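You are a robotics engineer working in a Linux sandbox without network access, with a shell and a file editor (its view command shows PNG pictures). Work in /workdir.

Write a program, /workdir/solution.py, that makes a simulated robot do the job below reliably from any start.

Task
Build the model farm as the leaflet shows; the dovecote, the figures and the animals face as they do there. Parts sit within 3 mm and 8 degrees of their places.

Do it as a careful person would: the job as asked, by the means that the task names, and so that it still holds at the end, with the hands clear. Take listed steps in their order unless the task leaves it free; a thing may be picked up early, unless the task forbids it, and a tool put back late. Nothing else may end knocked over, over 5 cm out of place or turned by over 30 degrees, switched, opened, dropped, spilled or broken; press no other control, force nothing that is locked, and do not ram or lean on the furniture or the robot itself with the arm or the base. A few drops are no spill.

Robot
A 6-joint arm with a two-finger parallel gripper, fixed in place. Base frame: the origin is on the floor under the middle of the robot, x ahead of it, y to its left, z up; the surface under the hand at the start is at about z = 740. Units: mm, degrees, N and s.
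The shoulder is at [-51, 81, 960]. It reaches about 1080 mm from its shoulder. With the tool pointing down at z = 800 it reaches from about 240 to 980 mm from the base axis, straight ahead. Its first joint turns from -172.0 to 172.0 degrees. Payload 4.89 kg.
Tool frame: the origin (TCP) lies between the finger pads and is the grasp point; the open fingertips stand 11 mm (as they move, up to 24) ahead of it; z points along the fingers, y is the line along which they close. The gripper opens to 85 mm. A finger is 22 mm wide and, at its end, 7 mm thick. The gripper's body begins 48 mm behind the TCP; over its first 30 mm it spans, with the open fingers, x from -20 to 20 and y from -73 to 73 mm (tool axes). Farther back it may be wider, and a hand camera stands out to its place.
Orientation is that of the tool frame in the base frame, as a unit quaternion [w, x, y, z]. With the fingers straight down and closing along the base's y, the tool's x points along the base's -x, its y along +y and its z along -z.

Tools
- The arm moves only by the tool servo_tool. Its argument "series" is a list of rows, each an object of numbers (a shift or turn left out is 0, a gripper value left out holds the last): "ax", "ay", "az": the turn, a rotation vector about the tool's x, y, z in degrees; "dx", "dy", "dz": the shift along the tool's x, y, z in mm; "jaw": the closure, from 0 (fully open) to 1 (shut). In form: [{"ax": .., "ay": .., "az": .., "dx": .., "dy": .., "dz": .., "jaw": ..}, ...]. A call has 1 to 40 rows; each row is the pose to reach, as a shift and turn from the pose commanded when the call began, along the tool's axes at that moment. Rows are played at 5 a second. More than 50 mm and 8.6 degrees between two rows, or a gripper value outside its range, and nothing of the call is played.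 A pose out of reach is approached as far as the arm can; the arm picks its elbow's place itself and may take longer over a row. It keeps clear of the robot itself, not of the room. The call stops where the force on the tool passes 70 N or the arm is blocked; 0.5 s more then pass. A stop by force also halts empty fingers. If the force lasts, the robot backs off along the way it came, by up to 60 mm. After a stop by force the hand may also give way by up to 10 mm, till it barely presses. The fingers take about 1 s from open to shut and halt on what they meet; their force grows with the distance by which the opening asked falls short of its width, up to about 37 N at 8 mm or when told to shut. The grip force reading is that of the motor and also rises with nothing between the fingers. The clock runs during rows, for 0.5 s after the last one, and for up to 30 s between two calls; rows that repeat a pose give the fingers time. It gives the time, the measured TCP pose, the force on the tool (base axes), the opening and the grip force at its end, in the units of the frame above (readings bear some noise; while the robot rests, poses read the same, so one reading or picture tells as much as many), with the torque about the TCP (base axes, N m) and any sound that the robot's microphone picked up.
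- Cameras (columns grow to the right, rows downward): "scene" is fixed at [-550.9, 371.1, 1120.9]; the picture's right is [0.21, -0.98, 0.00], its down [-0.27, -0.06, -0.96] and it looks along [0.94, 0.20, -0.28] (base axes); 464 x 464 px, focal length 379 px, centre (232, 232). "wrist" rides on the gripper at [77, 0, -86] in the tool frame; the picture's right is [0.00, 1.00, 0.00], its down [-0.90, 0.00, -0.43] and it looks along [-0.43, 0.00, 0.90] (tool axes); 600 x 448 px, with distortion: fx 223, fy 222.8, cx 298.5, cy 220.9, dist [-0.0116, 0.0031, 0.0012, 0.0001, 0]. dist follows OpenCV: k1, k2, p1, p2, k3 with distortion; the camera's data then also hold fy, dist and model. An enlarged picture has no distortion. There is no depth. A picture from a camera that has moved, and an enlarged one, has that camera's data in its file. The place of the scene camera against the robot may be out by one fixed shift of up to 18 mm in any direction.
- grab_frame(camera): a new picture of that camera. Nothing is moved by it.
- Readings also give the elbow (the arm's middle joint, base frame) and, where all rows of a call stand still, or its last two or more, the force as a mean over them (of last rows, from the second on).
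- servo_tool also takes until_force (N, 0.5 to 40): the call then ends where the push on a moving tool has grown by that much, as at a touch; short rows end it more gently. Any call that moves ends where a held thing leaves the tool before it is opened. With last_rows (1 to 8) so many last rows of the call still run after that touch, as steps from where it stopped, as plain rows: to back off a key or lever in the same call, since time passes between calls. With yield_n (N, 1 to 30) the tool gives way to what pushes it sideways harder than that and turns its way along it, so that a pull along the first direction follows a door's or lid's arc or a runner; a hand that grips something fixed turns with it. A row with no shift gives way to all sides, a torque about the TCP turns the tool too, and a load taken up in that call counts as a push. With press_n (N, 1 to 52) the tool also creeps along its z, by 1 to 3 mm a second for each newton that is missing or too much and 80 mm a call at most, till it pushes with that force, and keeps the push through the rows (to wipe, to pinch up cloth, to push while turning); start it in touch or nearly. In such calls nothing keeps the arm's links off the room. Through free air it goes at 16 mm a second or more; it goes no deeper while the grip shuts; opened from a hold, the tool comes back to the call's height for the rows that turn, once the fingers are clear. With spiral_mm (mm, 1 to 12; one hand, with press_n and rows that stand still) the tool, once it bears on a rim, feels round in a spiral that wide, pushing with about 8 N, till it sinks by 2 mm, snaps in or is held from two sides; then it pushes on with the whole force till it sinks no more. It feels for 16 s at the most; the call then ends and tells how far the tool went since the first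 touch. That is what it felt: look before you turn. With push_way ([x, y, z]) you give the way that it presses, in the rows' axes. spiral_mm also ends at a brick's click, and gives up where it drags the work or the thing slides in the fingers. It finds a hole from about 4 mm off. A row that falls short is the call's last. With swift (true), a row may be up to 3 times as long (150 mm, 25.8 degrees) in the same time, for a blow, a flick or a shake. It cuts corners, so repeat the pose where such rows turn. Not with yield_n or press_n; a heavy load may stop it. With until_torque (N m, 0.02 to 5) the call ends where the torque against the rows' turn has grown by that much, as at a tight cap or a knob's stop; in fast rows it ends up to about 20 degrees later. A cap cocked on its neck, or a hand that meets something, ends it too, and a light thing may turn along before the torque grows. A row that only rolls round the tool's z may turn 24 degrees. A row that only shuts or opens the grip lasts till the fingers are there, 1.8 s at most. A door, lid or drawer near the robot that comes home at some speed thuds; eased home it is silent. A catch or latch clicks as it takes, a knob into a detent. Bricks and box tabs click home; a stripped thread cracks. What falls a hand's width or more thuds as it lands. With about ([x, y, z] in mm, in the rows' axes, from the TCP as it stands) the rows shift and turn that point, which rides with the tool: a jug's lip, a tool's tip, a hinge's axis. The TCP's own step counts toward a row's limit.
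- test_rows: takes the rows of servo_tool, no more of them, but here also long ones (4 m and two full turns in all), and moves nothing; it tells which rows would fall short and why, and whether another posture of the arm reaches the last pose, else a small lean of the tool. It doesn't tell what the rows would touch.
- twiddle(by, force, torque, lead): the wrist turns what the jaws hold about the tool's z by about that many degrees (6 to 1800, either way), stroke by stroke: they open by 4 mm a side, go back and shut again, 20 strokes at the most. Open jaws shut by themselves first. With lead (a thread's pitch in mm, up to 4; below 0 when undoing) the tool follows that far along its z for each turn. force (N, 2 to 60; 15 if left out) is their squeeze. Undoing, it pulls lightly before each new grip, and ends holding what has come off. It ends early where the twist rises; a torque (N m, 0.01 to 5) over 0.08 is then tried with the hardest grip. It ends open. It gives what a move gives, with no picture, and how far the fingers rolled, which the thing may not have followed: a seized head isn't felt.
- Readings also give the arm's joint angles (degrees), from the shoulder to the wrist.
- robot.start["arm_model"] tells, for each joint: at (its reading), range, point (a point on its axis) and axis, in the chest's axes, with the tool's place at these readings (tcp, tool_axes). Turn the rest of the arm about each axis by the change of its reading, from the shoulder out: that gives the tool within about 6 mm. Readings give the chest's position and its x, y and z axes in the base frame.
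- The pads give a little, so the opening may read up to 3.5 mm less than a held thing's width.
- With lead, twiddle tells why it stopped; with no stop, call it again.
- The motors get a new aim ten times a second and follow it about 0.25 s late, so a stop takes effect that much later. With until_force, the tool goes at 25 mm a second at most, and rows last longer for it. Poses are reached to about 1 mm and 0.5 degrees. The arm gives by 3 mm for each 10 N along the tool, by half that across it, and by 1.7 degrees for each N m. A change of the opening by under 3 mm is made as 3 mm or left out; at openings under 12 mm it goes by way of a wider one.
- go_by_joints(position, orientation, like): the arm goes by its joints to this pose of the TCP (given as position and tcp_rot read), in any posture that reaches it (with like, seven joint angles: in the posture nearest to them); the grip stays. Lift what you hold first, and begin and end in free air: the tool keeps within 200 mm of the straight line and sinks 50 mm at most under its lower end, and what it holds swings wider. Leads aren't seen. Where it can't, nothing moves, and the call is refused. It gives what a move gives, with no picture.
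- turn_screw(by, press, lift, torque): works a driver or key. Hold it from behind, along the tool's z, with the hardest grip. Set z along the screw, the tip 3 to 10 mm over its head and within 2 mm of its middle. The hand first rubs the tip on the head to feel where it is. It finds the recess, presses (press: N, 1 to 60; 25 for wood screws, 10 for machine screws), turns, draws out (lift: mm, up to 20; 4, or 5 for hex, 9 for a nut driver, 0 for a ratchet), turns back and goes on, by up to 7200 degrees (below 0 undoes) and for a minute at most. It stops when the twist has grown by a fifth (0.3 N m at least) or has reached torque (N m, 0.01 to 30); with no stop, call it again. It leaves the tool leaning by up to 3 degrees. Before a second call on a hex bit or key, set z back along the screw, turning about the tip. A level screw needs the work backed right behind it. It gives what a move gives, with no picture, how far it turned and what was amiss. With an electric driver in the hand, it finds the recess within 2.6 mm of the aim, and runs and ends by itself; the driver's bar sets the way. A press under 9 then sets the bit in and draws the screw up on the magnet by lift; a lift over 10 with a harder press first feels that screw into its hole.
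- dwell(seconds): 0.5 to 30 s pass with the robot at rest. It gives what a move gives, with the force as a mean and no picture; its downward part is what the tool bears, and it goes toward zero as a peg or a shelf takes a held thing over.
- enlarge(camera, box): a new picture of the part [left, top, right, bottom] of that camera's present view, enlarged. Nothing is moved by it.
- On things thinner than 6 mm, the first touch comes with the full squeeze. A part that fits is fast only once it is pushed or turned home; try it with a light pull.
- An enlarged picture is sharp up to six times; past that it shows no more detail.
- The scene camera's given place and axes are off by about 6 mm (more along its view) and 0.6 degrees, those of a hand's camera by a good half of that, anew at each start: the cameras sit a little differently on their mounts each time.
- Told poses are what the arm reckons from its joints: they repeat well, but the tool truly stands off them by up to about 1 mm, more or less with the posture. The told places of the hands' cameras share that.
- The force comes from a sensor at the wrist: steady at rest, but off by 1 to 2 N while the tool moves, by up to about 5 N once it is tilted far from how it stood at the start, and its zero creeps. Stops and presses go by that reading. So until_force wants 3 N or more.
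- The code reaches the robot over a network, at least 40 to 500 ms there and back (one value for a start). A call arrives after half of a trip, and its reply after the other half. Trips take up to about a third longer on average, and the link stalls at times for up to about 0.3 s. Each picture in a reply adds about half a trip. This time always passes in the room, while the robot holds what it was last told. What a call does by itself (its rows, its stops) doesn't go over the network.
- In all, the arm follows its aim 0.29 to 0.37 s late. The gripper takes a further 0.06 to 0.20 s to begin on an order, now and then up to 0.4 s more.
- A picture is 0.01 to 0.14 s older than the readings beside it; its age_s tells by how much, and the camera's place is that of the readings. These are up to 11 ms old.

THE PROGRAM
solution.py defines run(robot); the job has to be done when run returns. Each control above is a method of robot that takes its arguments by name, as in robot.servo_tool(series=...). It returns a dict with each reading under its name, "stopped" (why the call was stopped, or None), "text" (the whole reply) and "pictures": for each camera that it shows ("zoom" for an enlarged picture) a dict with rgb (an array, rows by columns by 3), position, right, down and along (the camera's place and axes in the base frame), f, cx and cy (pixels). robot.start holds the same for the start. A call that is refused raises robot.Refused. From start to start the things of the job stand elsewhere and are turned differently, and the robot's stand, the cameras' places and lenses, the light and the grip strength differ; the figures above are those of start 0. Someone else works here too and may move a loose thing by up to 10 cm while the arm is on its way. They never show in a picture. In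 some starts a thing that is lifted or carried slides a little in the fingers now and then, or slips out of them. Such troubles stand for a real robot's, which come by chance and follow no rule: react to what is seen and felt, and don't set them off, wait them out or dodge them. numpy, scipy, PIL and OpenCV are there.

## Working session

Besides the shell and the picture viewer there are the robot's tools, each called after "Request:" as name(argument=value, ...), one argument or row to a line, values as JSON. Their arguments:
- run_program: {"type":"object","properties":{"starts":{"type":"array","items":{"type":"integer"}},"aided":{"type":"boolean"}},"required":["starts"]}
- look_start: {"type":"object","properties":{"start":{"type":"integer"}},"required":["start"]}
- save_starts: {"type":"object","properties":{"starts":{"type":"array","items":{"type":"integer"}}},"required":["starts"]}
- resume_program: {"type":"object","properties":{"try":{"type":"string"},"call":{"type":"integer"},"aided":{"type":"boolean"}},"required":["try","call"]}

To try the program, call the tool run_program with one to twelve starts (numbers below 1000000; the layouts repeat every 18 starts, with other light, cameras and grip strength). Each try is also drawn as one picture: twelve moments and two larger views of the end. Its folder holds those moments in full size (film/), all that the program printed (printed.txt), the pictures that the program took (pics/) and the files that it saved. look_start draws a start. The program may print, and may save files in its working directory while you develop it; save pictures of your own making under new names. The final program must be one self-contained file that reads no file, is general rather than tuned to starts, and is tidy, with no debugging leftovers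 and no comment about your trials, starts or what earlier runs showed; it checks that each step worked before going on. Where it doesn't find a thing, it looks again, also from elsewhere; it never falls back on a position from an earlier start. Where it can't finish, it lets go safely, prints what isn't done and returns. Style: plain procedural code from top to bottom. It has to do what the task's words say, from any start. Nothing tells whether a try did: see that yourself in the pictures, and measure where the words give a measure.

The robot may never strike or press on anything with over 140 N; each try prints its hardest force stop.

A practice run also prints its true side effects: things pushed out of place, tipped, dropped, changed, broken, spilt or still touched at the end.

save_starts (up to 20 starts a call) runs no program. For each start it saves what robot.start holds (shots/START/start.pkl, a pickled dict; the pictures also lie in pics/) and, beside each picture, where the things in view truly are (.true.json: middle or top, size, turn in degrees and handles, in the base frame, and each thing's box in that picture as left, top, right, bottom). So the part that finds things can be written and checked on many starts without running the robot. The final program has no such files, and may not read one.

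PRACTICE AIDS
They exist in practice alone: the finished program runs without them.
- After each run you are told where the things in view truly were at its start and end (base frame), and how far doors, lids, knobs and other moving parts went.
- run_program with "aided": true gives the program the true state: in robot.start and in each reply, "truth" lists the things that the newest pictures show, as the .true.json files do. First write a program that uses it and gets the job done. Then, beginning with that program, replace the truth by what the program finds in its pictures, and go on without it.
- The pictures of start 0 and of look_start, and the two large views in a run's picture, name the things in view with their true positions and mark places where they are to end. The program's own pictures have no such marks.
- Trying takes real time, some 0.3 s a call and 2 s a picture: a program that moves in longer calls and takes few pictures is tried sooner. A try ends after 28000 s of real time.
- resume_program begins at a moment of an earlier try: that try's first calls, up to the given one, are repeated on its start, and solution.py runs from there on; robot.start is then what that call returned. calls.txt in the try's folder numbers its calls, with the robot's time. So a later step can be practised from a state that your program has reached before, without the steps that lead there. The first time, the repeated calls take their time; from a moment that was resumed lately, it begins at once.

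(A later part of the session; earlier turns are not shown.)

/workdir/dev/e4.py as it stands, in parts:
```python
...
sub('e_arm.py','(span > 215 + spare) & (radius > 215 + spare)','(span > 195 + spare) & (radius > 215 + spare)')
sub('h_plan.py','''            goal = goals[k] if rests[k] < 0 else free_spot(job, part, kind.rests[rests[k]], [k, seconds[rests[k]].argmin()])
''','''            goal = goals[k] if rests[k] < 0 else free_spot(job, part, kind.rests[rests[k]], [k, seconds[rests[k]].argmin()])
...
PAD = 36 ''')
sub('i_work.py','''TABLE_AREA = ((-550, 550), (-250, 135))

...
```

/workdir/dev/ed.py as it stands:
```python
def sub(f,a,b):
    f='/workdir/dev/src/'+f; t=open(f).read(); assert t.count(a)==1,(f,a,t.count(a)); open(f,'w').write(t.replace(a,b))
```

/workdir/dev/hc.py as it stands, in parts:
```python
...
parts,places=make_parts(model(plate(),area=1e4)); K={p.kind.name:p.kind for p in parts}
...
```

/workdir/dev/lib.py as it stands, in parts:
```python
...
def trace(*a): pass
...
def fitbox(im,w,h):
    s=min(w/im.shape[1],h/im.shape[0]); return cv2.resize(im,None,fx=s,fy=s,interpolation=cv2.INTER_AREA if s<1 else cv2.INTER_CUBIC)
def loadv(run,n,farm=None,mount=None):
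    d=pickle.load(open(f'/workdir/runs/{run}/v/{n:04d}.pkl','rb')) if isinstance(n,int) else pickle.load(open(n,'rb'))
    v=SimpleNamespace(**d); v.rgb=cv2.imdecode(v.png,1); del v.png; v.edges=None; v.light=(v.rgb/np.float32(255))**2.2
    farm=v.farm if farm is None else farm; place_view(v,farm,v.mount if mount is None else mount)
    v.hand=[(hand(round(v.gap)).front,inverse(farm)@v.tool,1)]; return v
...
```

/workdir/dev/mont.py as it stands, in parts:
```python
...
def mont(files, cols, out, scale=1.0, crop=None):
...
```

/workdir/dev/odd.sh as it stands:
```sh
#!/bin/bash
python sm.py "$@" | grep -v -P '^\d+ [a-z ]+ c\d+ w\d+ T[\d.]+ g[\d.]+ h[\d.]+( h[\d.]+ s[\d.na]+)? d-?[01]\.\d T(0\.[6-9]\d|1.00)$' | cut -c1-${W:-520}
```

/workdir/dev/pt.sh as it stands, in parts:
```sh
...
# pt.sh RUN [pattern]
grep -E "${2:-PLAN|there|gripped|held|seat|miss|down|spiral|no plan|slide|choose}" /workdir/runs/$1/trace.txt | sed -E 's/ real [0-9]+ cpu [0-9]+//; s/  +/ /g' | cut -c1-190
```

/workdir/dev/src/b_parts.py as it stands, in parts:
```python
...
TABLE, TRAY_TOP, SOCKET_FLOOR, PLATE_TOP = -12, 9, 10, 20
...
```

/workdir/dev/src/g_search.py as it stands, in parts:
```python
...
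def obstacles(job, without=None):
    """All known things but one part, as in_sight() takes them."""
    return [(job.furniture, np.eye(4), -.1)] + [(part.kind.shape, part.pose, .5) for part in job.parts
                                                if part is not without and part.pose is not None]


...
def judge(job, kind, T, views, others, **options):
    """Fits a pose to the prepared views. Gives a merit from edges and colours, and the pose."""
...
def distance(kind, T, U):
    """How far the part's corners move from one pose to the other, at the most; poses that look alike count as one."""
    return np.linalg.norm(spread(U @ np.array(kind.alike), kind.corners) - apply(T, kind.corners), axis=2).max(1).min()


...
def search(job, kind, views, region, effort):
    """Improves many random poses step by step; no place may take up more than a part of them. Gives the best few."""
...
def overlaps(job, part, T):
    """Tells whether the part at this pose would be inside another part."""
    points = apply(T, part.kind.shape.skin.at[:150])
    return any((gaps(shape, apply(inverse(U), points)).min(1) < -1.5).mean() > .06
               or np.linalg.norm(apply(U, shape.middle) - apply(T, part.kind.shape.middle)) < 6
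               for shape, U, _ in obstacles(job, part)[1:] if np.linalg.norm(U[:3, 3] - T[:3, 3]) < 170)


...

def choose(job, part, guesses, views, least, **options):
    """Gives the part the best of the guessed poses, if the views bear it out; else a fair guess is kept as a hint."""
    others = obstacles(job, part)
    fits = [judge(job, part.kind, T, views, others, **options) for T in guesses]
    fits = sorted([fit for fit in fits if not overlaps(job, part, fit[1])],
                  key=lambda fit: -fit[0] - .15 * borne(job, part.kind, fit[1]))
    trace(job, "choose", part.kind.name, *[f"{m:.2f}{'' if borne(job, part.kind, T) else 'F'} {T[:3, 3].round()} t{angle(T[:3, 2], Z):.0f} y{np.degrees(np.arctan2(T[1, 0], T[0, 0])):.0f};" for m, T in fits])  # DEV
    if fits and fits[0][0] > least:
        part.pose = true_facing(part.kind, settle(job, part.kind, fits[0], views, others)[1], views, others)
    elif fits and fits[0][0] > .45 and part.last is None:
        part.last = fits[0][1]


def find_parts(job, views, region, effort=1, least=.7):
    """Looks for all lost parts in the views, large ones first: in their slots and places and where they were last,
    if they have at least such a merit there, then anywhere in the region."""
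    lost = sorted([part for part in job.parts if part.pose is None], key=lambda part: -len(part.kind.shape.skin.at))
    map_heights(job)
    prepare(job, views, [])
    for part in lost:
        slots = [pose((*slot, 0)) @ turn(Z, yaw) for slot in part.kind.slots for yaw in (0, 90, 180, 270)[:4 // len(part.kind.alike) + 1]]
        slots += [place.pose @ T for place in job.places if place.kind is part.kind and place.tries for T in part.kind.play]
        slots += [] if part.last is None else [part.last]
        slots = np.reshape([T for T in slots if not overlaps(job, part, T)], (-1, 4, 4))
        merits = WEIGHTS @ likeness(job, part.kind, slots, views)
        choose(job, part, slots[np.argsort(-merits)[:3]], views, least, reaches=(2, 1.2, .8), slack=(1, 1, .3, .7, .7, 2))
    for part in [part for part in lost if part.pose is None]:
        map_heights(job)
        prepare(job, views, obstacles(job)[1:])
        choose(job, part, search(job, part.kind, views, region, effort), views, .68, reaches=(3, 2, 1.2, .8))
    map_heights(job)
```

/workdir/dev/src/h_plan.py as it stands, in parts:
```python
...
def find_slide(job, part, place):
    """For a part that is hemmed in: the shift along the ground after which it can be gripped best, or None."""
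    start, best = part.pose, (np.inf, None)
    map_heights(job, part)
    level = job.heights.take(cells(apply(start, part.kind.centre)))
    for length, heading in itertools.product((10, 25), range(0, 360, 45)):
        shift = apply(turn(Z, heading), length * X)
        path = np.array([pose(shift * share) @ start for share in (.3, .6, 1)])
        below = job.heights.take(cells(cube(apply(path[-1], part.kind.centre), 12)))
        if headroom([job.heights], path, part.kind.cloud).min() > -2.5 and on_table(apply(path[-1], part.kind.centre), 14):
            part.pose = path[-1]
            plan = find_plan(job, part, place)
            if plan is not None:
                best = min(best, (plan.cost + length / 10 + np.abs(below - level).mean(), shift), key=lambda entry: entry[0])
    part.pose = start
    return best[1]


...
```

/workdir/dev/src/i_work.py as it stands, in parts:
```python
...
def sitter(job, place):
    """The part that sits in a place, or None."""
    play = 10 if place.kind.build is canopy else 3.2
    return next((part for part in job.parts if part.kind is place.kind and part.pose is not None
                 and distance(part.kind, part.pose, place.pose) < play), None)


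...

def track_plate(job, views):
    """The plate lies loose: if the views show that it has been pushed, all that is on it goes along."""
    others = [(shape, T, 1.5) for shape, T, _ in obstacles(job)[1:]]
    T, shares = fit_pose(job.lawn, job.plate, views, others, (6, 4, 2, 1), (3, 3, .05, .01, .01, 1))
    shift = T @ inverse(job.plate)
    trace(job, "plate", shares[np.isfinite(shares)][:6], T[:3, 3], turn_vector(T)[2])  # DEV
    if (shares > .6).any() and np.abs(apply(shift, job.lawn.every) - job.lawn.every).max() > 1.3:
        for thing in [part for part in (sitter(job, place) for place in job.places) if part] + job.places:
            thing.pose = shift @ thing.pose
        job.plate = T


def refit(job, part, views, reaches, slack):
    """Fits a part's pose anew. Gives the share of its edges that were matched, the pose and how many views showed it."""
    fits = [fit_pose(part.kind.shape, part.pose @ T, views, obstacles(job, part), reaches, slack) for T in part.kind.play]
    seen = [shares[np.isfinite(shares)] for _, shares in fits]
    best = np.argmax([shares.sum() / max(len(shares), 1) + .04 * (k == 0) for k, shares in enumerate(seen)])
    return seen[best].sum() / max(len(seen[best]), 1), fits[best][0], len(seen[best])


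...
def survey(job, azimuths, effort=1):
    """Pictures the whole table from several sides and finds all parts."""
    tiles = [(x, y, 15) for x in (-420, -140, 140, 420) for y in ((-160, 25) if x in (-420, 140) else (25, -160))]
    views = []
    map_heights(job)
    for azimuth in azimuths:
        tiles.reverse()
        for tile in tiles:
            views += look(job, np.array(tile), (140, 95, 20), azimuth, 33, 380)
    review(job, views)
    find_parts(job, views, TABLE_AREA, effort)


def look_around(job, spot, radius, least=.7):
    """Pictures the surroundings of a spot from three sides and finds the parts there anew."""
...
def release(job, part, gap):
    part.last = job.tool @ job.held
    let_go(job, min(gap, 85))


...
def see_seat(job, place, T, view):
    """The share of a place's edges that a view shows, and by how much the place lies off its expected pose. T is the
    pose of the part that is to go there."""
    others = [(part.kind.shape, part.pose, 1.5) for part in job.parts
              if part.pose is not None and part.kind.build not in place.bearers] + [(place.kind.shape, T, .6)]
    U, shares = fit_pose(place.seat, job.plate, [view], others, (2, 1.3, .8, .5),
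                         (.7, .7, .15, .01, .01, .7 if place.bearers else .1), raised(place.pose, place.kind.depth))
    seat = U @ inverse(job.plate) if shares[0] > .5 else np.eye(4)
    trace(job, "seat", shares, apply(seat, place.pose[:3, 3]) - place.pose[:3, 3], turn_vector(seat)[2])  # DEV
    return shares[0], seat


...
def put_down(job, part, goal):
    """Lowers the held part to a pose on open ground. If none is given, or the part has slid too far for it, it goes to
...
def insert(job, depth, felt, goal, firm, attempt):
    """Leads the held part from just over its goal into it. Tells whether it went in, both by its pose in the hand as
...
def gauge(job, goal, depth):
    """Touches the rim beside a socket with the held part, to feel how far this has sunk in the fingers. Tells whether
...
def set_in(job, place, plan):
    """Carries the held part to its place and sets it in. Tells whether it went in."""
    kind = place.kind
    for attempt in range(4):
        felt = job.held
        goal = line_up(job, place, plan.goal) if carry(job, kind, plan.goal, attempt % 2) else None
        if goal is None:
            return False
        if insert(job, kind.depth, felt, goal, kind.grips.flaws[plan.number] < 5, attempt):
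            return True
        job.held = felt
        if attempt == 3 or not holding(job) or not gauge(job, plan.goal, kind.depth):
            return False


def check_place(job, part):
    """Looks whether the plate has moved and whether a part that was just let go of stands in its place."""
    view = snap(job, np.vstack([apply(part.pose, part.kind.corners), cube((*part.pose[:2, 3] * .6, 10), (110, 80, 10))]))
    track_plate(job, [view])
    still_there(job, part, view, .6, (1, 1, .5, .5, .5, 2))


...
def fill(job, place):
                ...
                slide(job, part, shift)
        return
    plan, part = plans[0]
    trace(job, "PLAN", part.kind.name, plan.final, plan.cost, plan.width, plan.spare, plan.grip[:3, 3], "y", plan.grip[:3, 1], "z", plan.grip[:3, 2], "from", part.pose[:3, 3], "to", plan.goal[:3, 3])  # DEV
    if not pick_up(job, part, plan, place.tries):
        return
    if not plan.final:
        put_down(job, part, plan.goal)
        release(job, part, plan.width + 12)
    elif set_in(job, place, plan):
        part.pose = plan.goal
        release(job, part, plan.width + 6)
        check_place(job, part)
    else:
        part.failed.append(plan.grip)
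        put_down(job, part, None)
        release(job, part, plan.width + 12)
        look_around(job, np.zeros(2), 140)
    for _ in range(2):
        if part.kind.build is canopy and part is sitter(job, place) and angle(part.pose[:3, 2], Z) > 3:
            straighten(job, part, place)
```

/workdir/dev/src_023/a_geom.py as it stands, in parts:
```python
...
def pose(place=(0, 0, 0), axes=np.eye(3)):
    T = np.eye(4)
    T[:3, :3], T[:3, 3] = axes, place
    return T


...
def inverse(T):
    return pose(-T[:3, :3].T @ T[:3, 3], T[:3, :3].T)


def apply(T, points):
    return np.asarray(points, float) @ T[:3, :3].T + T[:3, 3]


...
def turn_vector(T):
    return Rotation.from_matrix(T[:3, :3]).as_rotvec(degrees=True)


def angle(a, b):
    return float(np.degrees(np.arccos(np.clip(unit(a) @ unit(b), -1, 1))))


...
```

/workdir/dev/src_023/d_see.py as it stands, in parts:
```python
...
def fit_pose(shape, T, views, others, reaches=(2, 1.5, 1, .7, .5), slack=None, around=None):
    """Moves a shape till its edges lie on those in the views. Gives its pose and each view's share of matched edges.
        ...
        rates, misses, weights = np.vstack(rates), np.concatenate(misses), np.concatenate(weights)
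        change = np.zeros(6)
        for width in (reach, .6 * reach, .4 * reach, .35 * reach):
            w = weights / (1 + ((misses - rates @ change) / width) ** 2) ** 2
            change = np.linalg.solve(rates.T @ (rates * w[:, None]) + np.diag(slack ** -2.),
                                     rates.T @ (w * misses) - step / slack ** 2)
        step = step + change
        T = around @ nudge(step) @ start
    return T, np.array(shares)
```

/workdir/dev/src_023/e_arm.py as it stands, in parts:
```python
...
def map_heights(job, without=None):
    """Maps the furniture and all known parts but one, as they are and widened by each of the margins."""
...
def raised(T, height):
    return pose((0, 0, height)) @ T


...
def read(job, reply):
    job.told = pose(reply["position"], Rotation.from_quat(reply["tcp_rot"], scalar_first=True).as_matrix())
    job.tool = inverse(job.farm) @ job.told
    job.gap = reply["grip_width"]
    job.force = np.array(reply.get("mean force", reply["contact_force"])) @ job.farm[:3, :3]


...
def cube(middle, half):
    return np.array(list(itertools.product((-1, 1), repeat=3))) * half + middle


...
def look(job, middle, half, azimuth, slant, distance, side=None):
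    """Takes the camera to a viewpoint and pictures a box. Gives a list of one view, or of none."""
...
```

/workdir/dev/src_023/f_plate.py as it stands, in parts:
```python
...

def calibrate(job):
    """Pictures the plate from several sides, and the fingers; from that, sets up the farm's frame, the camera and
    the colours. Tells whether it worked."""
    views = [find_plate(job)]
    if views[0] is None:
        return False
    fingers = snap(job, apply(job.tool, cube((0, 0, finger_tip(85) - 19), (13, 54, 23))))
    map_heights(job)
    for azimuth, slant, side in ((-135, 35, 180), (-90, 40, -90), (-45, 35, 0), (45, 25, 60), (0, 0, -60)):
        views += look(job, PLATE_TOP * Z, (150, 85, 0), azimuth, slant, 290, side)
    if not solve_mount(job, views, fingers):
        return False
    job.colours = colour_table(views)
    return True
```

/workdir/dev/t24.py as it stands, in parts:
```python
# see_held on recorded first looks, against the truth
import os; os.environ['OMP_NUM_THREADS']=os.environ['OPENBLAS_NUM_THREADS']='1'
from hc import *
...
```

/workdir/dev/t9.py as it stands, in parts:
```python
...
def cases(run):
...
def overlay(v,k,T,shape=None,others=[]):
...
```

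```bash
cd /workdir/dev; W=900 ./odd.sh $(ls ../runs | grep ^024) | sed -E 's/( d[0-9.]+){6,}/ d...hops/g'; python hc.py 024_start1807 024_start1812 | cut -c1-1200
```

```text
== 024_start1801
157 short wall c1 w38 T0.96 g39.2 h0.90 h0.90 s1.00 d9.0 PR0.5 T0.95
237 post c2 w14 T1.00 g14.0 h0.90 h0.88 s0.88 d8.9 PR2.7 T0.97
492 canopy HOP c27 w40 T0.94 g40.0 h0.94
536 canopy c10 w40 T0.97 g40.0 h0.94 h0.94 s1.00 d1.0 T0.92 <note straighten 3.44 1.55> s0.85 T0.91 <note straighten 3.26 1.55> s0.86 T0.92
638 dovecote roof c3 w56 T0.34 <dovecote roof -0.09 [ 285. -202. 0.] t0 y133> <dovecote roof 1.23 [ 252. -147. 1.] t1 y41>
657 dovecote roof c3 w56 T0.98 g56.0 h0.96 h0.95 s0.51 d8.0 PR7.8 d7.8 GA-0.2 h0.96 h0.95 s0.73 d8.1 SP-0.1 T0.97
839 sheep c2 w34 T0.99 g33.2 h0.73 h0.74 s0.98 d3.7 PR1.2 T0.85
877 shepherd c1 w19 T0.93 g19.5 h0.83 h0.81 s0.90 d7.7 PR0.8 T0.88
947 hen keeper c1 w19 T0.88 g19.2 h0.80 h0.85 s0.88 d9.3 PR3.6 T0.76
== 024_start1805
178 short wall c1 w38 T0.96 g40.0 h0.94 h0.91 s0.99 d9.2 PR2.5 T0.94
310 post c2 w14 T1.00 g14.0 h0.90 h0.87 s1.00 d6.0 PR0.4 T0.98
554 canopy c12 w40 T0.97 g38.8 h0.96 h0.95 s0.99 d0.0 T0.95 <note straighten 7.0 1.55> s0.85 T0.95
655 dovecote roof c3 w56 T0.04 <dovecote roof -0.29 [ 285. -155. 0.] t0 y-90> <dovecote roof 1.26 [ 216. -127. 1.] t0 y-89>
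== 024_start1807
100 short wall c1 w12 T0.99 g12.1 h0.94 h0.94 s0.74 d7.4 PR-0.1 T1.00
279 post c2 w14 T1.00 g14.0 h0.90 h0.86 s0.76 d8.0 PR1.6 T0.94
421 well c2 w38 T0.98 g37.8 h0.86 h0.80 s1.00 d8.4 PR0.1 T0.98
494 canopy c13 w40 T0.90 g40.2 h0.79 h0.74 s0.90 d2.0 PR1.9 T0.88
619 finial c4 w14 T0.94 g14.0 h0.83 h0.85 s0.96 d-0.0 T0.59 <finial> <finial 0.39 [ 76. 42. 151.] t21 y-20> <finial> <finial 0.47 [ 84. 48. 151.] t5 y-99> <finial> <finial 0.66 [ 70. 39. 152.] t9 y-115> <finial> <finial 0.75 [ 79. 52. 154.] t17 y-115>
846 finial c4 w14 T0.80 g3.5 <finial 0.36 [ 82. 56. 151.] t0 y-116> <finial 0.48 [135. 121. -3.] t6 y62> <finial 0.36 [ 81. 56. 151.] t0 y-116> <finial 0.47 [102. 36. 142.] t31 y18> <finial 0.34 [ 81. 56. 151.] t0 y-116> <finial 0.65 [ 79. 44. 149.] t14 y-93> <finial 0.26 [ 82. 56. 151.] t0 y-116> <finial 0.44 [151. 54. 19.] t31 y-179> <no plan finial> <1077 lost dovecote loft 0.35 0.43> <1077 lost dovecote roof 0.37 0.86> <dovecote loft> <dovecote roof 0.21F [ 80. 45. 104.] t0 y0> <finial 0.33F [ 80. 46. 139.] t0 y0> <dovecote loft 1.11 [107. 39. 44.] t90 y127> <dovecote roof 0.98 [163. 48. 34.] t116 y-170> <finial 0.55 [201. 65. 35.] t118 y-164> <finial 0.27F [ 80. 44. 139.] t0 y0> <finial 0.51 [207. 54. 26.] t110 y-140> <finial 0.28F [ 81. 56. 151.] t0 y-116> <finial 0.46 [203. 56. 24.] t107 y-54> <finial 0.29F [ 80. 45. 139.] t0 y0> <finial 0.46 [ 36. 131. -11.] t3 y-71> <no plan fin
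1261 dovecote loft c11 w48 T0.96 g48.0 h0.87 h0.95 s1.00 d-1.7 T0.96 <no plan dovecote roof> <slide None> <no plan dovecote roof> <slide None> <no plan dovecote roof> <slide None> <no plan dovecote roof> <slide None> <no plan dovecote roof> <slide None> <no plan dovecote roof> <slide None> <no plan dovecote roof> <slide None> <finial 0.28F [ 81. 56. 151.] t0 y-116> <finial 0.49 [168. 116. 8.] t94 y-100> <finial 0.30F [ 81. 56. 151.] t0 y-116> <finial 0.51 [115. 123. -9.] t14 y153> <finial 0.34F [ 81. 56. 151.] t0 y-116> <finial 0.46 [-16. 91. 78.] t10 y-92>
== 024_start1812
389 barn roof c3 w18 T0.21 <barn roof 0.17 [-302. -163. 0.] t0 y-175> <barn roof 1.03 [-261. -100. 0.] t1 y4>
513 canopy HOP c27 w40 T0.98 g40.0 h0.93
547 canopy c10 w40 T0.97 g40.0 h0.94 h0.95 s1.00 d0.5 T0.92 <note straighten 3.57 1.55> s0.81 T0.95 <note straighten 3.38 1.55> s0.81 T0.94
828 sheep c2 w34 T0.97 g33.2 h0.76 h0.70 s0.96 d3.6 PR0.7 T0.85
== 024_start1813
96 short wall c1 w12 T1.00 g12.0 h0.93 h0.93 s1.00 d1.9 PR1.8 T1.00
235 post c2 w14 T1.00 g14.1 h0.79 h0.88 s1.00 d2.8 PR2.6 T0.98
278 post c2 w14 T1.00 g14.1 h0.81 h0.80 s0.99 d2.6 PR2.5 T0.98
492 canopy c11 w40 T0.74 g39.9 H#223:0.71>0.91[-1,4,0d] h0.92 s1.00 d-2.1 T1.00
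534 dovecote loft c1 w48 T0.95 g48.1 H#238:0.68>0.98[-0,3,2d] h0.91 s0.89 d0.4 T0.99
646 cypress c10 w20 T0.90 g20.8 !stopped in row 4: the held thing left the tool; the commande <cypress -1.00 [375. 10. 0.] t0 y0> <cypress 0.62F [ 43. 120. 201.] t90 y-179> <cypress 0.16 [375. 10. -0.] t0 y-0> <cypress 1.14 [376. 14. 21.] t90 y63>
753 cypress HOP c31 w22 T0.82 g23.1 h0.75
787 cypress c16 w24 T0.85 g23.9 H#337:0.60>0.77[3,3,-7d] h0.82 s0.90 d8.9 PR0.5 T0.87
== 024_start1817
286 post c2 w14 T1.00 g13.9 h0.89 h0.88 s0.99 d6.5 PR0.0 T1.00
322 donkey c6 w17 T1.00 g16.7 H#147:0.63>0.83[3,-3,-1d] h0.75 s1.00 d3.3 PR3.3 T0.83
512 canopy HOP c26 w32 T0.88 g32.5 !stopped in row 5: the held thing left the tool; the commande <canopy 0.23F [ 122. -268. 5.] t79 y-38> <canopy 0.98 [ 141. -278. -13.] t77 y-26>
550 canopy c13 w40 T0.97 g40.0 h0.92 h0.93 s0.59 d14.5 PR14.3 d13.3 GA-0.7 h0.93 h0.93 s0.57 d14.4 SP12.8 d11.8 GA-2.2 H#259:0.73>0.94[1,-1,-6d] h0.93 s0.95 d13.9 d14.0 d14.3 d0.4 T0.87
821 cypress c5 w24 T0.92 g23.9 h0.80 h0.82 s0.77 d8.8 PR0.5 T0.85
905 shepherd c4 w19 T0.89 g19.5 h0.84 h0.85 s0.92 d10.2 PR10.1 d10.2 GA0.2 h0.85 h0.84 s0.94 d10.2 SP0.7 T0.79
024_start1807 short wall#72[0, -1, 2]t1 short wall#86[-1, 0, 2]t-0 short wall#88[-1, 0, 2]t0 long wall#101[0, 0, 3]t-0 long wall#103[0, 0, 2]t-0 post#116[1, -1, 3]t-0 post#118[1, -1, 2]t0 donkey#149[1, 0, 2]t1 beam#162[2, 1, 2]t-0 beam#164[2, 0, 2]t0 barn roof#177[-1, 0, 2]t-0 barn roof#179[-1, 0, 2]t0 well#194[1, 0, 2]t0 canopy#223[-3, 1, 2]t2 canopy#225[-4, 1, 3]t1 dovecote loft#240[1, 0, 2]t-0 dovecote roof#255[0, 0, 2]t-0 dovecote roof#257[0, 0, 2]t-0
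024_start1812 canopy#243[-1, 0, 0]t3 canopy#245[0, 0, -1]t3
```

```bash
cd /workdir/dev; grep -E -B3 "there finial|choose finial" ../runs/024_start1807/trace.txt | grep -E "snap|finial" | sed -E 's/ real [0-9]+ cpu [0-9]+//' | cut -c1-160 | head -14; for r in $(ls ../runs | grep -E '^02[234]'); do python sm.py $r | grep -E '^[0-9]+ finial' | head -1 | grep -o -E 'T[0-9.]+' | tail -1; done | paste -sd' '
```

```text
[100s] choose finial
[100s] choose finial 0.99 [ 144. -152.    0.] t2 y-52; 0.45 [ 337. -260.  -16.] t5 y-51; 0.41 [ 332. -261.  -15.] t13 y-20; 0.34 [ 166. -175.   72.] t164 y-12; 
[619s] PLAN finial True 4.01 14 16 [-0.   -0.   41.28] y [-0.38  0.92  0.  ] z [ 0.  0. -1.] from [ 144.05 -151.67   -0.  ] to [ 80.    45.12 138.99]
  snap 264
[624s] there finial 0.94 [0.77 0.29 0.  ] [-0.   -0.    0.01]
  snap 277
[654s] there finial 0.59 [ 0.12 -0.24  0.01] [-0.01 -0.   -0.02]
[667s] choose finial
[667s] choose finial 0.39 [ 76.  42. 151.] t21 y-20; 0.30 [ 80.  28. 152.] t154 y-149; 0.30 [ 73.   5. 125.] t53 y-3; 0.29 [ 81.  27. 139.] t123 y-37; 0.27 [ 81
[744s] choose finial
[744s] choose finial 0.47 [ 84.  48. 151.] t5 y-99; 0.45 [ 94.  49. 142.] t20 y-61; 0.45 [ 91.  45. 151.] t17 y-114; 0.43 [ 81.  45. 168.] t133 y6; 0.38 [ 87.  
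[827s] choose finial
[827s] choose finial 0.66 [ 70.  39. 152.] t9 y-115; 0.65 [ 75.  44. 149.] t8 y152; 0.62 [ 87.  46. 153.] t20 y-88; 0.67F [ 62.  36. 187.] t148 y-111; 0.46 [ 84
[846s] choose finial
T0.92 T0.78 T0.85 T0.89 T0.65 T0.85 T0.91 T0.80 T0.78 T0.87 T0.80 T0.93 T0.92 T0.59 T0.80 T0.91 T0.80
```

```bash
cd /workdir/dev; cat > t25.py <<'E'
from hc import *
from t9 import overlay
run=sys.argv[1]; k=K[sys.argv[2]]; ims=[]
P=[p for p in places if p.kind is k][0]
for n in sys.argv[3:]:
    v=loadv(run,int(n)); oth=[(p.kind.shape,p.pose,.5) for p in places[:places.index(P)]]
    T,sh=fit_pose(k.shape,P.pose,[v],oth,(2.5,1.5,1,.7),(1,1,.5,.5,.5,2)); print(n,sh,T[:3,3])
    if np.isfinite(sh[0]): ims.append(fitbox(overlay(v,k,T,k.shape,oth),300,400))
mont(ims,5,'m1.png')
E
awk '/there finial 0.59/{f=1} f&&/snap/{print $2; if(++n==4) exit}' ../runs/024_start1807/trace.txt | xargs python t25.py 024_start1807 finial 277
```

```text
277 [0.59] [ 80.08  44.84 139.01]
279 [0.8] [ 79.68  45.76 139.02]
281 [0.43] [ 80.05  44.95 138.98]
283 [0.49] [ 79.62  45.14 138.98]
285 [0.71] [ 80.84  45.06 139.05]
```

View /workdir/dev/m1.png

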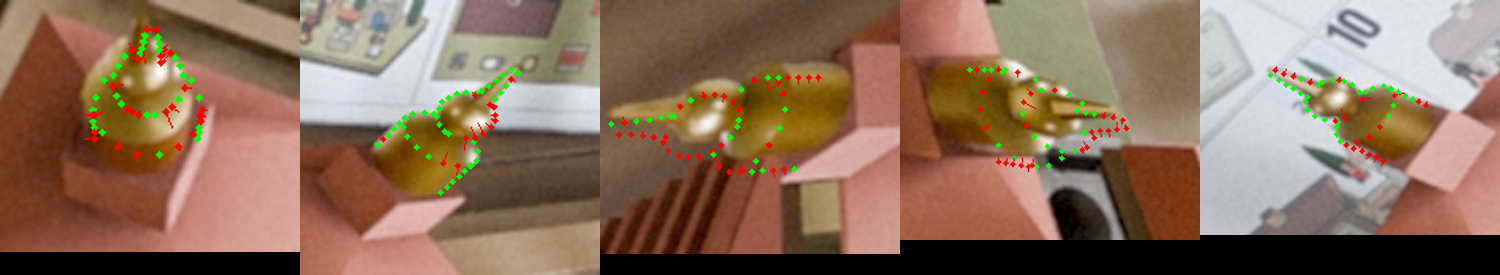

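```bash
cd /workdir/dev; python - <<'E'
from hc import *
for run,ns in (('024_start1807',(277,281)),):
  for n in ns:
    v=loadv(run,n)
    for t in v.truth:
        if any(w in t['name'] for w in('finial','dovecote','well')): print(n,t['name'],apply(inverse(v.farm),t['centre']).round(1),t['tilt'])
k=K['finial']; P=[p for p in places if p.kind is k][0]; oth=[(p.kind.shape,p.pose,.5) for p in places[:places.index(P)]]
vs=[loadv(run,n) for n in (279,281,283,285)]
for r,s in (((1.5,1,.8),(1,1,.3,.7,.7,2)),((3,2,1.2,.8),(2,2,.5,2,2,2)),((3,2,1.2,.8),None)):
    T,sh=fit_pose(k.shape,P.pose,vs,oth,r,s); print(sh,T[:3,3],turn_vector(T))
E
grep -E "review|plate " ../runs/024_start1807/trace.txt | sed -E 's/ real [0-9]+ cpu [0-9]+//' | awk '/^\[6[0-9][0-9]s/' | cut -c1-100 | head -20; grep -E "seat" ../runs/024_start1807/trace.txt | tail -5 | cut -c1-100
```

```text
277 dovecote foot [81.4 45.6 38.3] 0
277 dovecote loft [81.4 45.6 85.3] 0
277 dovecote roof [ 81.4  47.  125.3] 0
277 brass finial [ 81.4  47.  158.3] 0
277 model well [ 51.  -47.1  24.3] 0
277 well canopy [ 51.  -47.1  54.3] 0
281 dovecote foot [81.4 45.6 38.3] 0
281 dovecote loft [81.4 45.6 85.3] 0
281 dovecote roof [ 81.4  47.  125.3] 0
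281 brass finial [ 81.4  47.  158.3] 0
281 model well [ 51.  -47.1  24.3] 0
281 well canopy [ 51.  -47.1  54.3] 0
[0.33 0.48 0.53 0.38] [ 80.38  45.14 138.99] [-0.03  0.01  0.01]
[0.78 0.49 0.58 0.79] [ 81.25  46.64 138.76] [-0.07 -0.31 -0.01]
[0.68 0.59 0.49 0.67] [ 82.01  47.12 138.49] [ 1.56 -2.49 -1.66]
[619s] plate [0.92] [ 0.44  0.05 -0.01] 0.06
[654s] plate [0.96] [ 0.57  0.1  -0.01] 0.02
[667s] plate [0.65 0.92 0.99 0.94] [ 0.5  -0.23 -0.01] 0.05
[667s] review short wall 0.78 0.5
[667s] review post 0.9 1.26
[667s] review donkey 0.7 0.94
[667s] review well 0.9 0.65
[667s] review dovecote foot 0.94 0.64
[667s] review canopy 0.81 0.35
[667s] review dovecote loft 0.93 1.25
[667s] review dovecote roof 0.78 0.23
[667s] review shepherd 0.75 0.75
[667s] review flower seller 0.56 0.5
[667s] review hen keeper 0.73 0.35
[523s real 680 cpu 52] seat [0.9] [1.31 0.51 0.  ] 0.18
[567s real 732 cpu 55] seat [0.81] [ 0.15  1.9  -0.  ] 0.38
[607s real 774 cpu 58] seat [0.98] [0.88 0.48 0.  ] -0.07
[641s real 817 cpu 60] seat [0.96] [0.59 1.27 0.02] 0.12
[1288s real 1565 cpu 112] seat [1.] [-0.44  0.03  0.  ] 0.26
```

```bash
cd /workdir/dev; cat > t26.py <<'E'
from hc import *
from t9 import overlay
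ims=[]
for a in sys.argv[1:]:
    if '_' in a: run=a; C=cases(run); continue
    name,i=a.split(':'); c=[c for c in C if c.kind.name==name and c.final and not c.first][int(i)]; v=loadv(run,c.snap); P=[p for p in places if p.kind is c.kind][0]
    tool=inverse(v.farm)@v.tool; oth=[(p.kind.shape,p.pose,1.5) for p in places[:places.index(P)] if p.kind.build not in P.bearers]+[(c.kind.shape,tool@c.prior,.6)]
    base=pose(c.to-P.pose[:3,3])
    for r,s in (((2,1.3,.8,.5),.7),((3,2,1.3,.8,.5),1.2)):
        T,sh=fit_pose(P.seat,base,[v],oth,r,(s,s,.15,.01,.01,.7),raised(P.pose,c.kind.depth)); print(a,c.snap,sh,apply(T,P.pose[:3,3])-c.to,turn_vector(T)[2].round(1))
        ims.append(fitbox(overlay(v,c.kind,T,P.seat,oth),400,400))
    print([ (t['name'],apply(inverse(v.farm),t['centre']).round(1).tolist()) for t in v.truth if 'loft' in t['name'] or 'well' in t['name'] or 'foot' in t['name']],c.to)
mont(ims,4,'m1.png')
E
python t26.py 024_start1801 "dovecote roof:0" "dovecote roof:2" 024_start1817 canopy:0 canopy:4
```

```text
dovecote roof:0 295 [0.65] [-0.72 -1.02 -0.  ] 0.1
dovecote roof:0 295 [1.] [ 1.42 -2.49  0.01] 0.2
[('dovecote foot', [81.4, 44.7, 40.8]), ('dovecote loft', [80.7, 44.0, 87.8]), ('model well', [50.9, -47.9, 26.8]), ('well canopy', [50.9, -47.9, 56.8])] [ 78.62  46.34 104.  ]
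dovecote roof:2 305 [0.71] [-0.75 -0.75 -0.  ] 0.2
dovecote roof:2 305 [1.] [ 1.68 -2.29  0.  ] 0.2
[('dovecote foot', [81.4, 44.7, 40.8]), ('dovecote loft', [81.4, 44.7, 87.8]), ('model well', [50.9, -47.9, 26.8]), ('well canopy', [50.9, -47.9, 56.8])] [ 78.62  46.34 104.  ]
canopy:0 241 [0.6] [-1.65  0.04 -0.  ] 0.1
canopy:0 241 [0.99] [-1.82  1.85  0.11] 0.0
[('dovecote foot', [80.5, 45.1, 39.6]), ('dovecote loft', [199.1, -150.2, 24.6]), ('model well', [49.3, -48.2, 25.6]), ('well canopy', [51.4, -51.7, 79.6])] [ 51.05 -50.2   28.  ]
canopy:4 261 [0.96] [-1.56  0.63  0.08] -0.1
canopy:4 261 [0.99] [-1.61  1.56  0.08] -0.1
[('dovecote foot', [80.5, 45.1, 39.6]), ('dovecote loft', [199.1, -150.2, 24.6]), ('model well', [49.3, -48.2, 25.6]), ('well canopy', [50.7, -51.0, 78.6])] [ 51.05 -50.2   28.  ]
```

View /workdir/dev/m1.png

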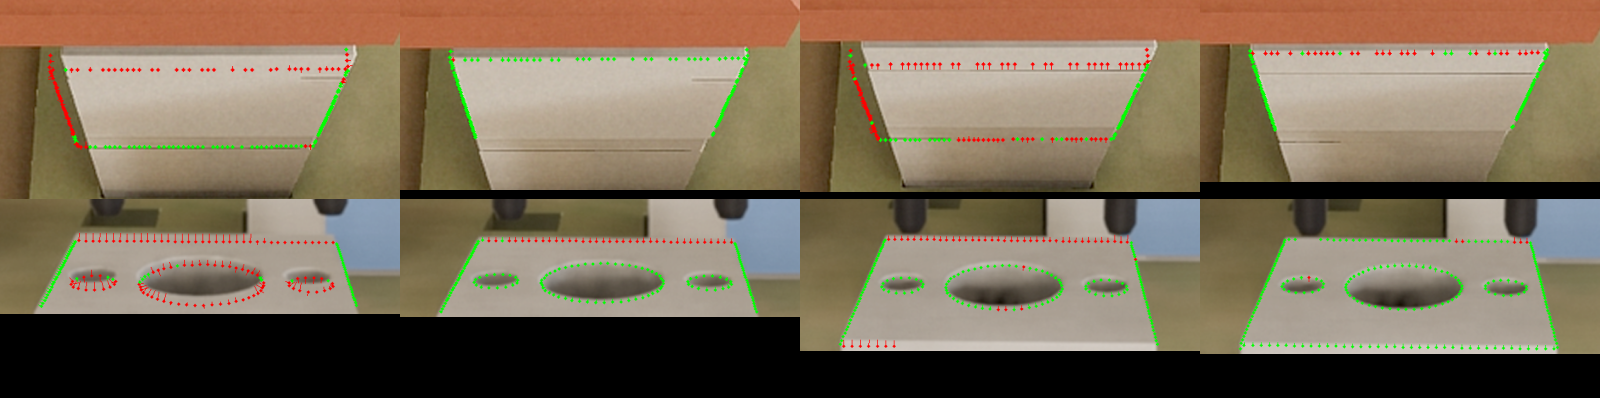

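```bash
cd /workdir/dev; cat > pl.py <<'E'
import re,sys
for run in sys.argv[1:]:
    row=[];name=''
    for l in open(f'/workdir/runs/{run}/trace.txt'):
        m=re.search(r'PLAN (.*) (True|False)',l)
        if m: name=m[1].split()[-1][:4]
        if '] spiral' in l: row.append('SP')
        m=re.search(r'\] plate \[(.*?)\] \[(.*?)\] (\S+)',l)
        if m:
            x,y,z=map(float,m[2].split()); n=len(m[1].split())
            if n>1 or max(abs(x),abs(y))>.85 or abs(float(m[3]))>.25: row.append(f"{name if n==1 else 'ALL'}({x:.1f},{y:.1f},{float(m[3]):.1f})"+(f"s{float(m[1]):.1f}" if n==1 and float(m[1])<.85 else ''))
    print(run[4:],*row)
E
python pl.py $(ls ../runs | grep -E '^024') 023_start1810 023_start1811 023_start1815 022_start1808 | cut -c1-420
```

```text
start1801 ALL(0.0,-0.1,-0.0) cano(0.3,-0.9,0.0) ALL(-1.2,1.1,0.2) SP shep(0.9,-0.3,-0.3) keep(1.4,-0.4,-0.1) ALL(-0.5,-0.4,-0.0)
start1805 ALL(0.1,0.1,-0.0) ALL(-0.1,0.3,-0.0) keep(1.4,-0.8,0.1)s0.4 ALL(0.4,-0.4,-0.1)
start1807 ALL(-0.2,-0.0,0.1) wall(2.2,0.7,0.2) well(-0.1,-0.9,0.0) cano(-0.1,-2.1,-0.0)s0.8 ALL(0.5,-0.2,0.1) ALL(-0.2,-0.0,0.1) ALL(0.3,-0.1,0.0) ALL(-0.3,-0.6,-0.0) ALL(0.6,-0.1,0.1) ALL(-0.1,0.0,0.0) ALL(0.3,0.1,0.0) ALL(0.8,-0.1,0.1) ALL(0.3,-0.0,0.0) ALL(-0.3,-0.1,0.1) ALL(0.3,-0.0,-0.0) ALL(0.8,-0.0,0.1) ALL(0.6,-0.1,0.1) ALL(0.6,-0.1,0.1) ALL(0.6,-0.0,0.1)
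start1812 ALL(-0.1,-0.1,0.0) ALL(-0.2,0.1,0.1) keep(1.1,-0.2,0.0)s0.4 ALL(-0.1,0.6,0.1)
start1813 ALL(0.1,0.2,-0.1) ALL(-0.2,0.2,-0.0) sell(-0.1,0.9,-0.1) ALL(0.4,-0.3,-0.0)
start1817 ALL(0.0,0.1,-0.1) ALL(0.6,-2.7,0.6) SP cypr(-0.2,-0.3,0.3)s0.8 SP ALL(0.3,-0.2,0.1)
start1810 ALL(0.2,0.1,-0.1) ALL(0.5,-0.3,0.0)
start1811 ALL(0.1,0.2,-0.1) wall(-0.9,-0.3,-0.0) ALL(0.4,-0.4,-0.1)
start1815 ALL(0.0,0.1,-0.0) keep(0.9,-0.2,0.0)s0.7 ALL(0.3,-0.3,0.1)
start1808 ALL(0.0,-0.1,-0.0) SP SP keep(1.6,0.1,0.1)s0.4 ALL(0.6,-0.2,0.1)
```

```bash
cd /workdir/dev; cat > t27.py <<'E'
import os; os.environ['OMP_NUM_THREADS']=os.environ['OPENBLAS_NUM_THREADS']='1'
from hc import *
tot=0
for run in sys.argv[1:]:
    row=[]; last=None
    for c in cases(run):
        if not c.final or c.first or (last and last.held is c.held): continue
        last=c; v=loadv(run,c.snap); P=min([p for p in places if p.kind is c.kind],key=lambda p:np.linalg.norm((p.pose[:3,3]-c.to)[:2]))
        if np.linalg.norm(P.pose[:3,3]-c.to)>8: continue
        tool=inverse(v.farm)@v.tool; base=pose(c.to-P.pose[:3,3])
        oth=[(p.kind.shape,base@p.pose,1.5) for p in places[:places.index(P)] if p.kind.build not in P.bearers]+[(c.kind.shape,tool@c.prior,.6)]
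        r=[fit_pose(P.seat,base,[v],oth,r,(s,s,.15,.01,.01,.7 if P.bearers else .1),raised(P.pose,c.kind.depth)) for r,s in (((2,1.3,.8,.5),.7),((3,2,1.3,.8,.5),1.2))]
        d=[(apply(T,P.pose[:3,3])-c.to)[:2] for T,_ in r]; tot+=1
        if np.linalg.norm(d[0]-d[1])>.45: row.append(f"{c.kind.name}{d[0].round(1)}{r[0][1][0]:.2f}>{d[1].round(1)}{r[1][1][0]:.2f}")
    print(run,*row)
print(tot)
E
python t27.py $(ls ../runs | grep -E '^02[234]') | cut -c1-400
```

```text
Traceback (most recent call last):
  File "/workdir/dev/t27.py", line 11, in <module>
    oth=[(p.kind.shape,base@p.pose,1.5) for p in places[:places.index(P)] if p.kind.build not in P.bearers]+[(c.kind.shape,tool@c.prior,.6)]
                                                         ~~~~~~~~~~~~^^^
ValueError: The truth value of an array with more than one element is ambiguous. Use a.any() or a.all()
```

```bash
cd /workdir/dev; sed -i 's/places.index(P)/[p is P for p in places].index(True)/' t27.py; python t27.py $(ls ../runs | grep -E '^02[234]') | cut -c1-400
```

```text
022_start1804
022_start1806 canopy[-0.   0.4]0.99>[-0.  1.]0.99
022_start1807 post[-0.1 -0.6]0.86>[-0.6 -0.7]1.00 dovecote loft[-0.7  1.4]0.62>[0.8 2.2]0.77 dovecote roof[ 0.2 -0.5]0.91>[-1.3 -1.2]1.00 finial[-0.   1.2]0.94>[-0.7  1.2]0.94 cypress[0.7 0.1]0.92>[ 0.9 -0.4]0.96
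022_start1808 short wall[-0.2 -0.4]1.00>[-0.7 -0.4]1.00
022_start1809 short wall[-0.2 -0.4]0.92>[-0.8 -0.6]0.99
022_start1810 cypress[-0.5  0.2]0.92>[-1.   0.2]0.90
023_start1807 short wall[ 0.3 -0.1]0.96>[ 1.  -0.2]0.97 canopy[ 0.3 -0.4]1.00>[ 0.5 -1.4]1.00 finial[0.4 0.3]0.94>[0.4 1. ]0.99
023_start1810
023_start1811
023_start1812 dovecote loft[1.  0.2]0.34>[2.3 0.2]0.40
023_start1813 shepherd[-0.4  0.2]0.98>[-0.4  0.6]1.00 shepherd[-0.   0.1]0.58>[-0.4  0.5]0.76 shepherd[-0.1  0.4]0.78>[-0.7  0.5]0.80 flower seller[-0.   0.4]0.78>[-0.8  0.6]1.00
023_start1815
024_start1801 post[ 0.1 -0.1]0.86>[ 1.  -0.1]0.99 dovecote roof[-0.5 -1.1]0.53>[ 1.4 -2.5]1.00
024_start1805
024_start1807 short wall[0.  0.3]0.78>[1.9 0.4]0.80 beam[0.1 0. ]0.89>[-1.4 -0.6]nan dovecote foot[0.4 0.1]0.79>[0.5 1. ]0.92
024_start1812
024_start1813
024_start1817 canopy[-1.7  0. ]0.60>[-1.8  1.8]0.99
352
```

```bash
cd /workdir/dev; python - <<'E'
from ed import sub
sub('i_work.py','''[view], others, (2, 1.3, .8, .5),
                         (.7, .7, .15,''','''[view], others, (3, 2, 1.3, .8, .5),
                         (1.2, 1.2, .15,''')
sub('i_work.py','''    play = 10 if place.kind.build is canopy else 3.2
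    return next((part for part in job.parts if part.kind is place.kind and part.pose is not None
                 and distance(part.kind, part.pose, place.pose) < play), None)
''','''    return next((part for part in job.parts if part.pose is not None and sits(part.kind, part.pose, place)), None)
''')
t=open('src/i_work.py').read()
a=t.index('def track_plate('); b=t.index('def refit(')
t=t[:a]+'''def fit_plate(job, views, shifts):
    """The plate's pose as the views show it, sought from each of the shifts, and the mean share of matched edges."""
    others = [(shape, T, 1.5) for shape, T, _ in obstacles(job)[1:]]
    fits = [fit_pose(job.lawn, pose(shift) @ job.plate, views, others, (6, 4, 2, 1), (3, 3, .05, .01, .01, 1))
            for shift in shifts]
    trace(job, "plate", np.array([mean_share(fits[0][1])]), fits[0][0][:3, 3], turn_vector(fits[0][0])[2])  # DEV
    return max(((T, mean_share(shares)) for T, shares in fits), key=lambda fit: fit[1])


def track_plate(job, views):
    """The plate lies loose. If the views hint that it has been pushed, it is pictured anew from all sides, and all
    that is on it goes along."""
    T, share = fit_plate(job, views, [0 * X])
    if share < .3 or share > .55 and np.abs(apply(T, job.lawn.every) - apply(job.plate, job.lawn.every)).max() > 1.3:
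        T, share = fit_plate(job, plate_views(job), cube(0 * X, (5, 5, 0))[::2].tolist() + [0 * X])
        trace(job, "note plate", share, T[:3, 3], turn_vector(T)[2])  # DEV
        if share > .6:
            for thing in [part for part in (sitter(job, place) for place in job.places) if part] + job.places:
                thing.pose = T @ inverse(job.plate) @ thing.pose
            job.plate = T


'''+t[b:]
open('src/i_work.py','w').write(t)
sub('i_work.py','''    seen = [shares[np.isfinite(shares)] for _, shares in fits]
    best = np.argmax([shares.sum() / max(len(shares), 1) + .04 * (k == 0) for k, shares in enumerate(seen)])
    return seen[best].sum() / max(len(seen[best]), 1), fits[best][0], len(seen[best])
''','''    T, shares = fits[np.argmax([mean_share(shares, 0) + .04 * (k == 0) for k, (_, shares) in enumerate(fits)])]
    return mean_share(shares, 0), T, np.isfinite(shares).sum()
''')
sub('d_see.py','''    return T, np.array(shares)
''','''    return T, np.array(shares)


def mean_share(shares, unseen=.5):
    """The mean over the views that showed the shape, or a stand-in if none did."""
    return np.nanmean(shares) if np.isfinite(shares).any() else unseen
''')
sub('f_plate.py','''    map_heights(job)
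    for azimuth, slant, side in ((-135, 35, 180), (-90, 40, -90), (-45, 35, 0), (45, 25, 60), (0, 0, -60)):
        views += look(job, PLATE_TOP * Z, (150, 85, 0), azimuth, slant, 290, side)
''','''    views += plate_views(job)
''')
sub('f_plate.py','''def calibrate(job):''','''def plate_views(job):
    """Pictures of the plate from five sides."""
    map_heights(job)
    return [view for azimuth, slant, side in ((-135, 35, 180), (-90, 40, -90), (-45, 35, 0), (45, 25, 60), (0, 0, -60))
            for view in look(job, PLATE_TOP * Z, (150, 85, 0), azimuth, slant, 290, side)]


def calibrate(job):''')
sub('g_search.py','''    """Tells whether the part at this pose would be inside another part."""
    points = apply(T, part.kind.shape.skin.at[:150])
''','''    """Tells whether the part at this pose would be inside another part, by more than its tenon."""
    points = part.kind.shape.skin.at[:200]
    points = apply(T, points[points[:, 2] > part.kind.depth])
''')
sub('g_search.py','''def choose(job''','''def sits(kind, T, place):
    """Tells whether a part at this pose is in a place. The canopy may lean there."""
    return kind is place.kind and distance(kind, T, place.pose) < (10 if kind.build is canopy else 4.5)


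def choose(job''')
sub('g_search.py','''    """Gives the part the best of the guessed poses, if the views bear it out; else a fair guess is kept as a hint."""
    others = obstacles(job, part)
    fits = [judge(job, part.kind, T, views, others, **options) for T in guesses]
''','''    """Gives the part the best of the guessed poses, if the views bear it out; else a fair guess is kept as a hint.
    A place that it may have been set into needs less proof."""
    others = obstacles(job, part)
    fits = [judge(job, part.kind, T, views, others, **options) for T in guesses]
    fits = [(merit + .12 * any(place.tries and sits(part.kind, T, place) for place in job.places), T) for merit, T in fits]
''')
sub('g_search.py','least, reaches=(2, 1.2, .8), slack=(1, 1, .3, .7, .7, 2))','least, reaches=(3, 2, 1.2, .8), slack=(2, 2, .3, .7, .7, 2))')
sub('i_work.py','''    """Carries the held part to its place and sets it in. Tells whether it went in."""''','''    """Carries the held part to its place and sets it in. Gives its pose there, or None if it did not go in."""''')
sub('i_work.py','''        if goal is None:
            return False
        if insert(job, kind.depth, felt, goal, kind.grips.flaws[plan.number] < 5, attempt):
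            return True
''','''        if goal is None or insert(job, kind.depth, felt, goal, kind.grips.flaws[plan.number] < 5, attempt):
            return goal
''')
sub('i_work.py','''not gauge(job, plan.goal, kind.depth):
            return False''','''not gauge(job, goal, kind.depth):
            return None''')
sub('i_work.py','''        release(job, part, plan.width + 12)
    elif set_in(job, place, plan):
        part.pose = plan.goal
        release(job, part, plan.width + 6)
        check_place(job, part)
    else:
        part.failed.append(plan.grip)
        put_down(job, part, None)
        release(job, part, plan.width + 12)
        look_around(job, np.zeros(2), 140)
    for _ in range(2):
        if part.kind.build is canopy and part is sitter(job, place) and angle(part.pose[:3, 2], Z) > 3:
''','''        release(job, part, plan.width + 12)
        return
    part.pose = set_in(job, place, plan)
    if part.pose is None:
        part.failed.append(plan.grip)
        put_down(job, part, None)
        release(job, part, plan.width + 12)
        look_around(job, np.zeros(2), 140)
        return
    release(job, part, plan.width + 6)
    check_place(job, part)
    for lean in (3, 5):
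        if part.kind.build is canopy and part is sitter(job, place) and angle(part.pose[:3, 2], Z) > lean:
''')
sub('h_plan.py','''    """For a part that is hemmed in: the shift along the ground after which it can be gripped best, or None."""
    start, best = part.pose, (np.inf, None)
''','''    """For a part that is hemmed in: the shift along the ground after which it can be gripped best, or None."""
    start, best = part.pose, (np.inf, None)
    if apply(start, part.kind.corners)[:, 2].min() > PLATE_TOP + 5:
        return None
''')
E
python build.py; python lint.py | grep -v shadows; grep -n "def check_place" -A6 src/i_work.py
```

```text
1994 lines
unused {'run'}
373:def check_place(job, part):
374-    """Looks whether the plate has moved and whether a part that was just let go of stands in its place."""
375-    view = snap(job, np.vstack([apply(part.pose, part.kind.corners), cube((*part.pose[:2, 3] * .6, 10), (110, 80, 10))]))
376-    track_plate(job, [view])
377-    still_there(job, part, view, .6, (1, 1, .5, .5, .5, 2))
378-
379-
```

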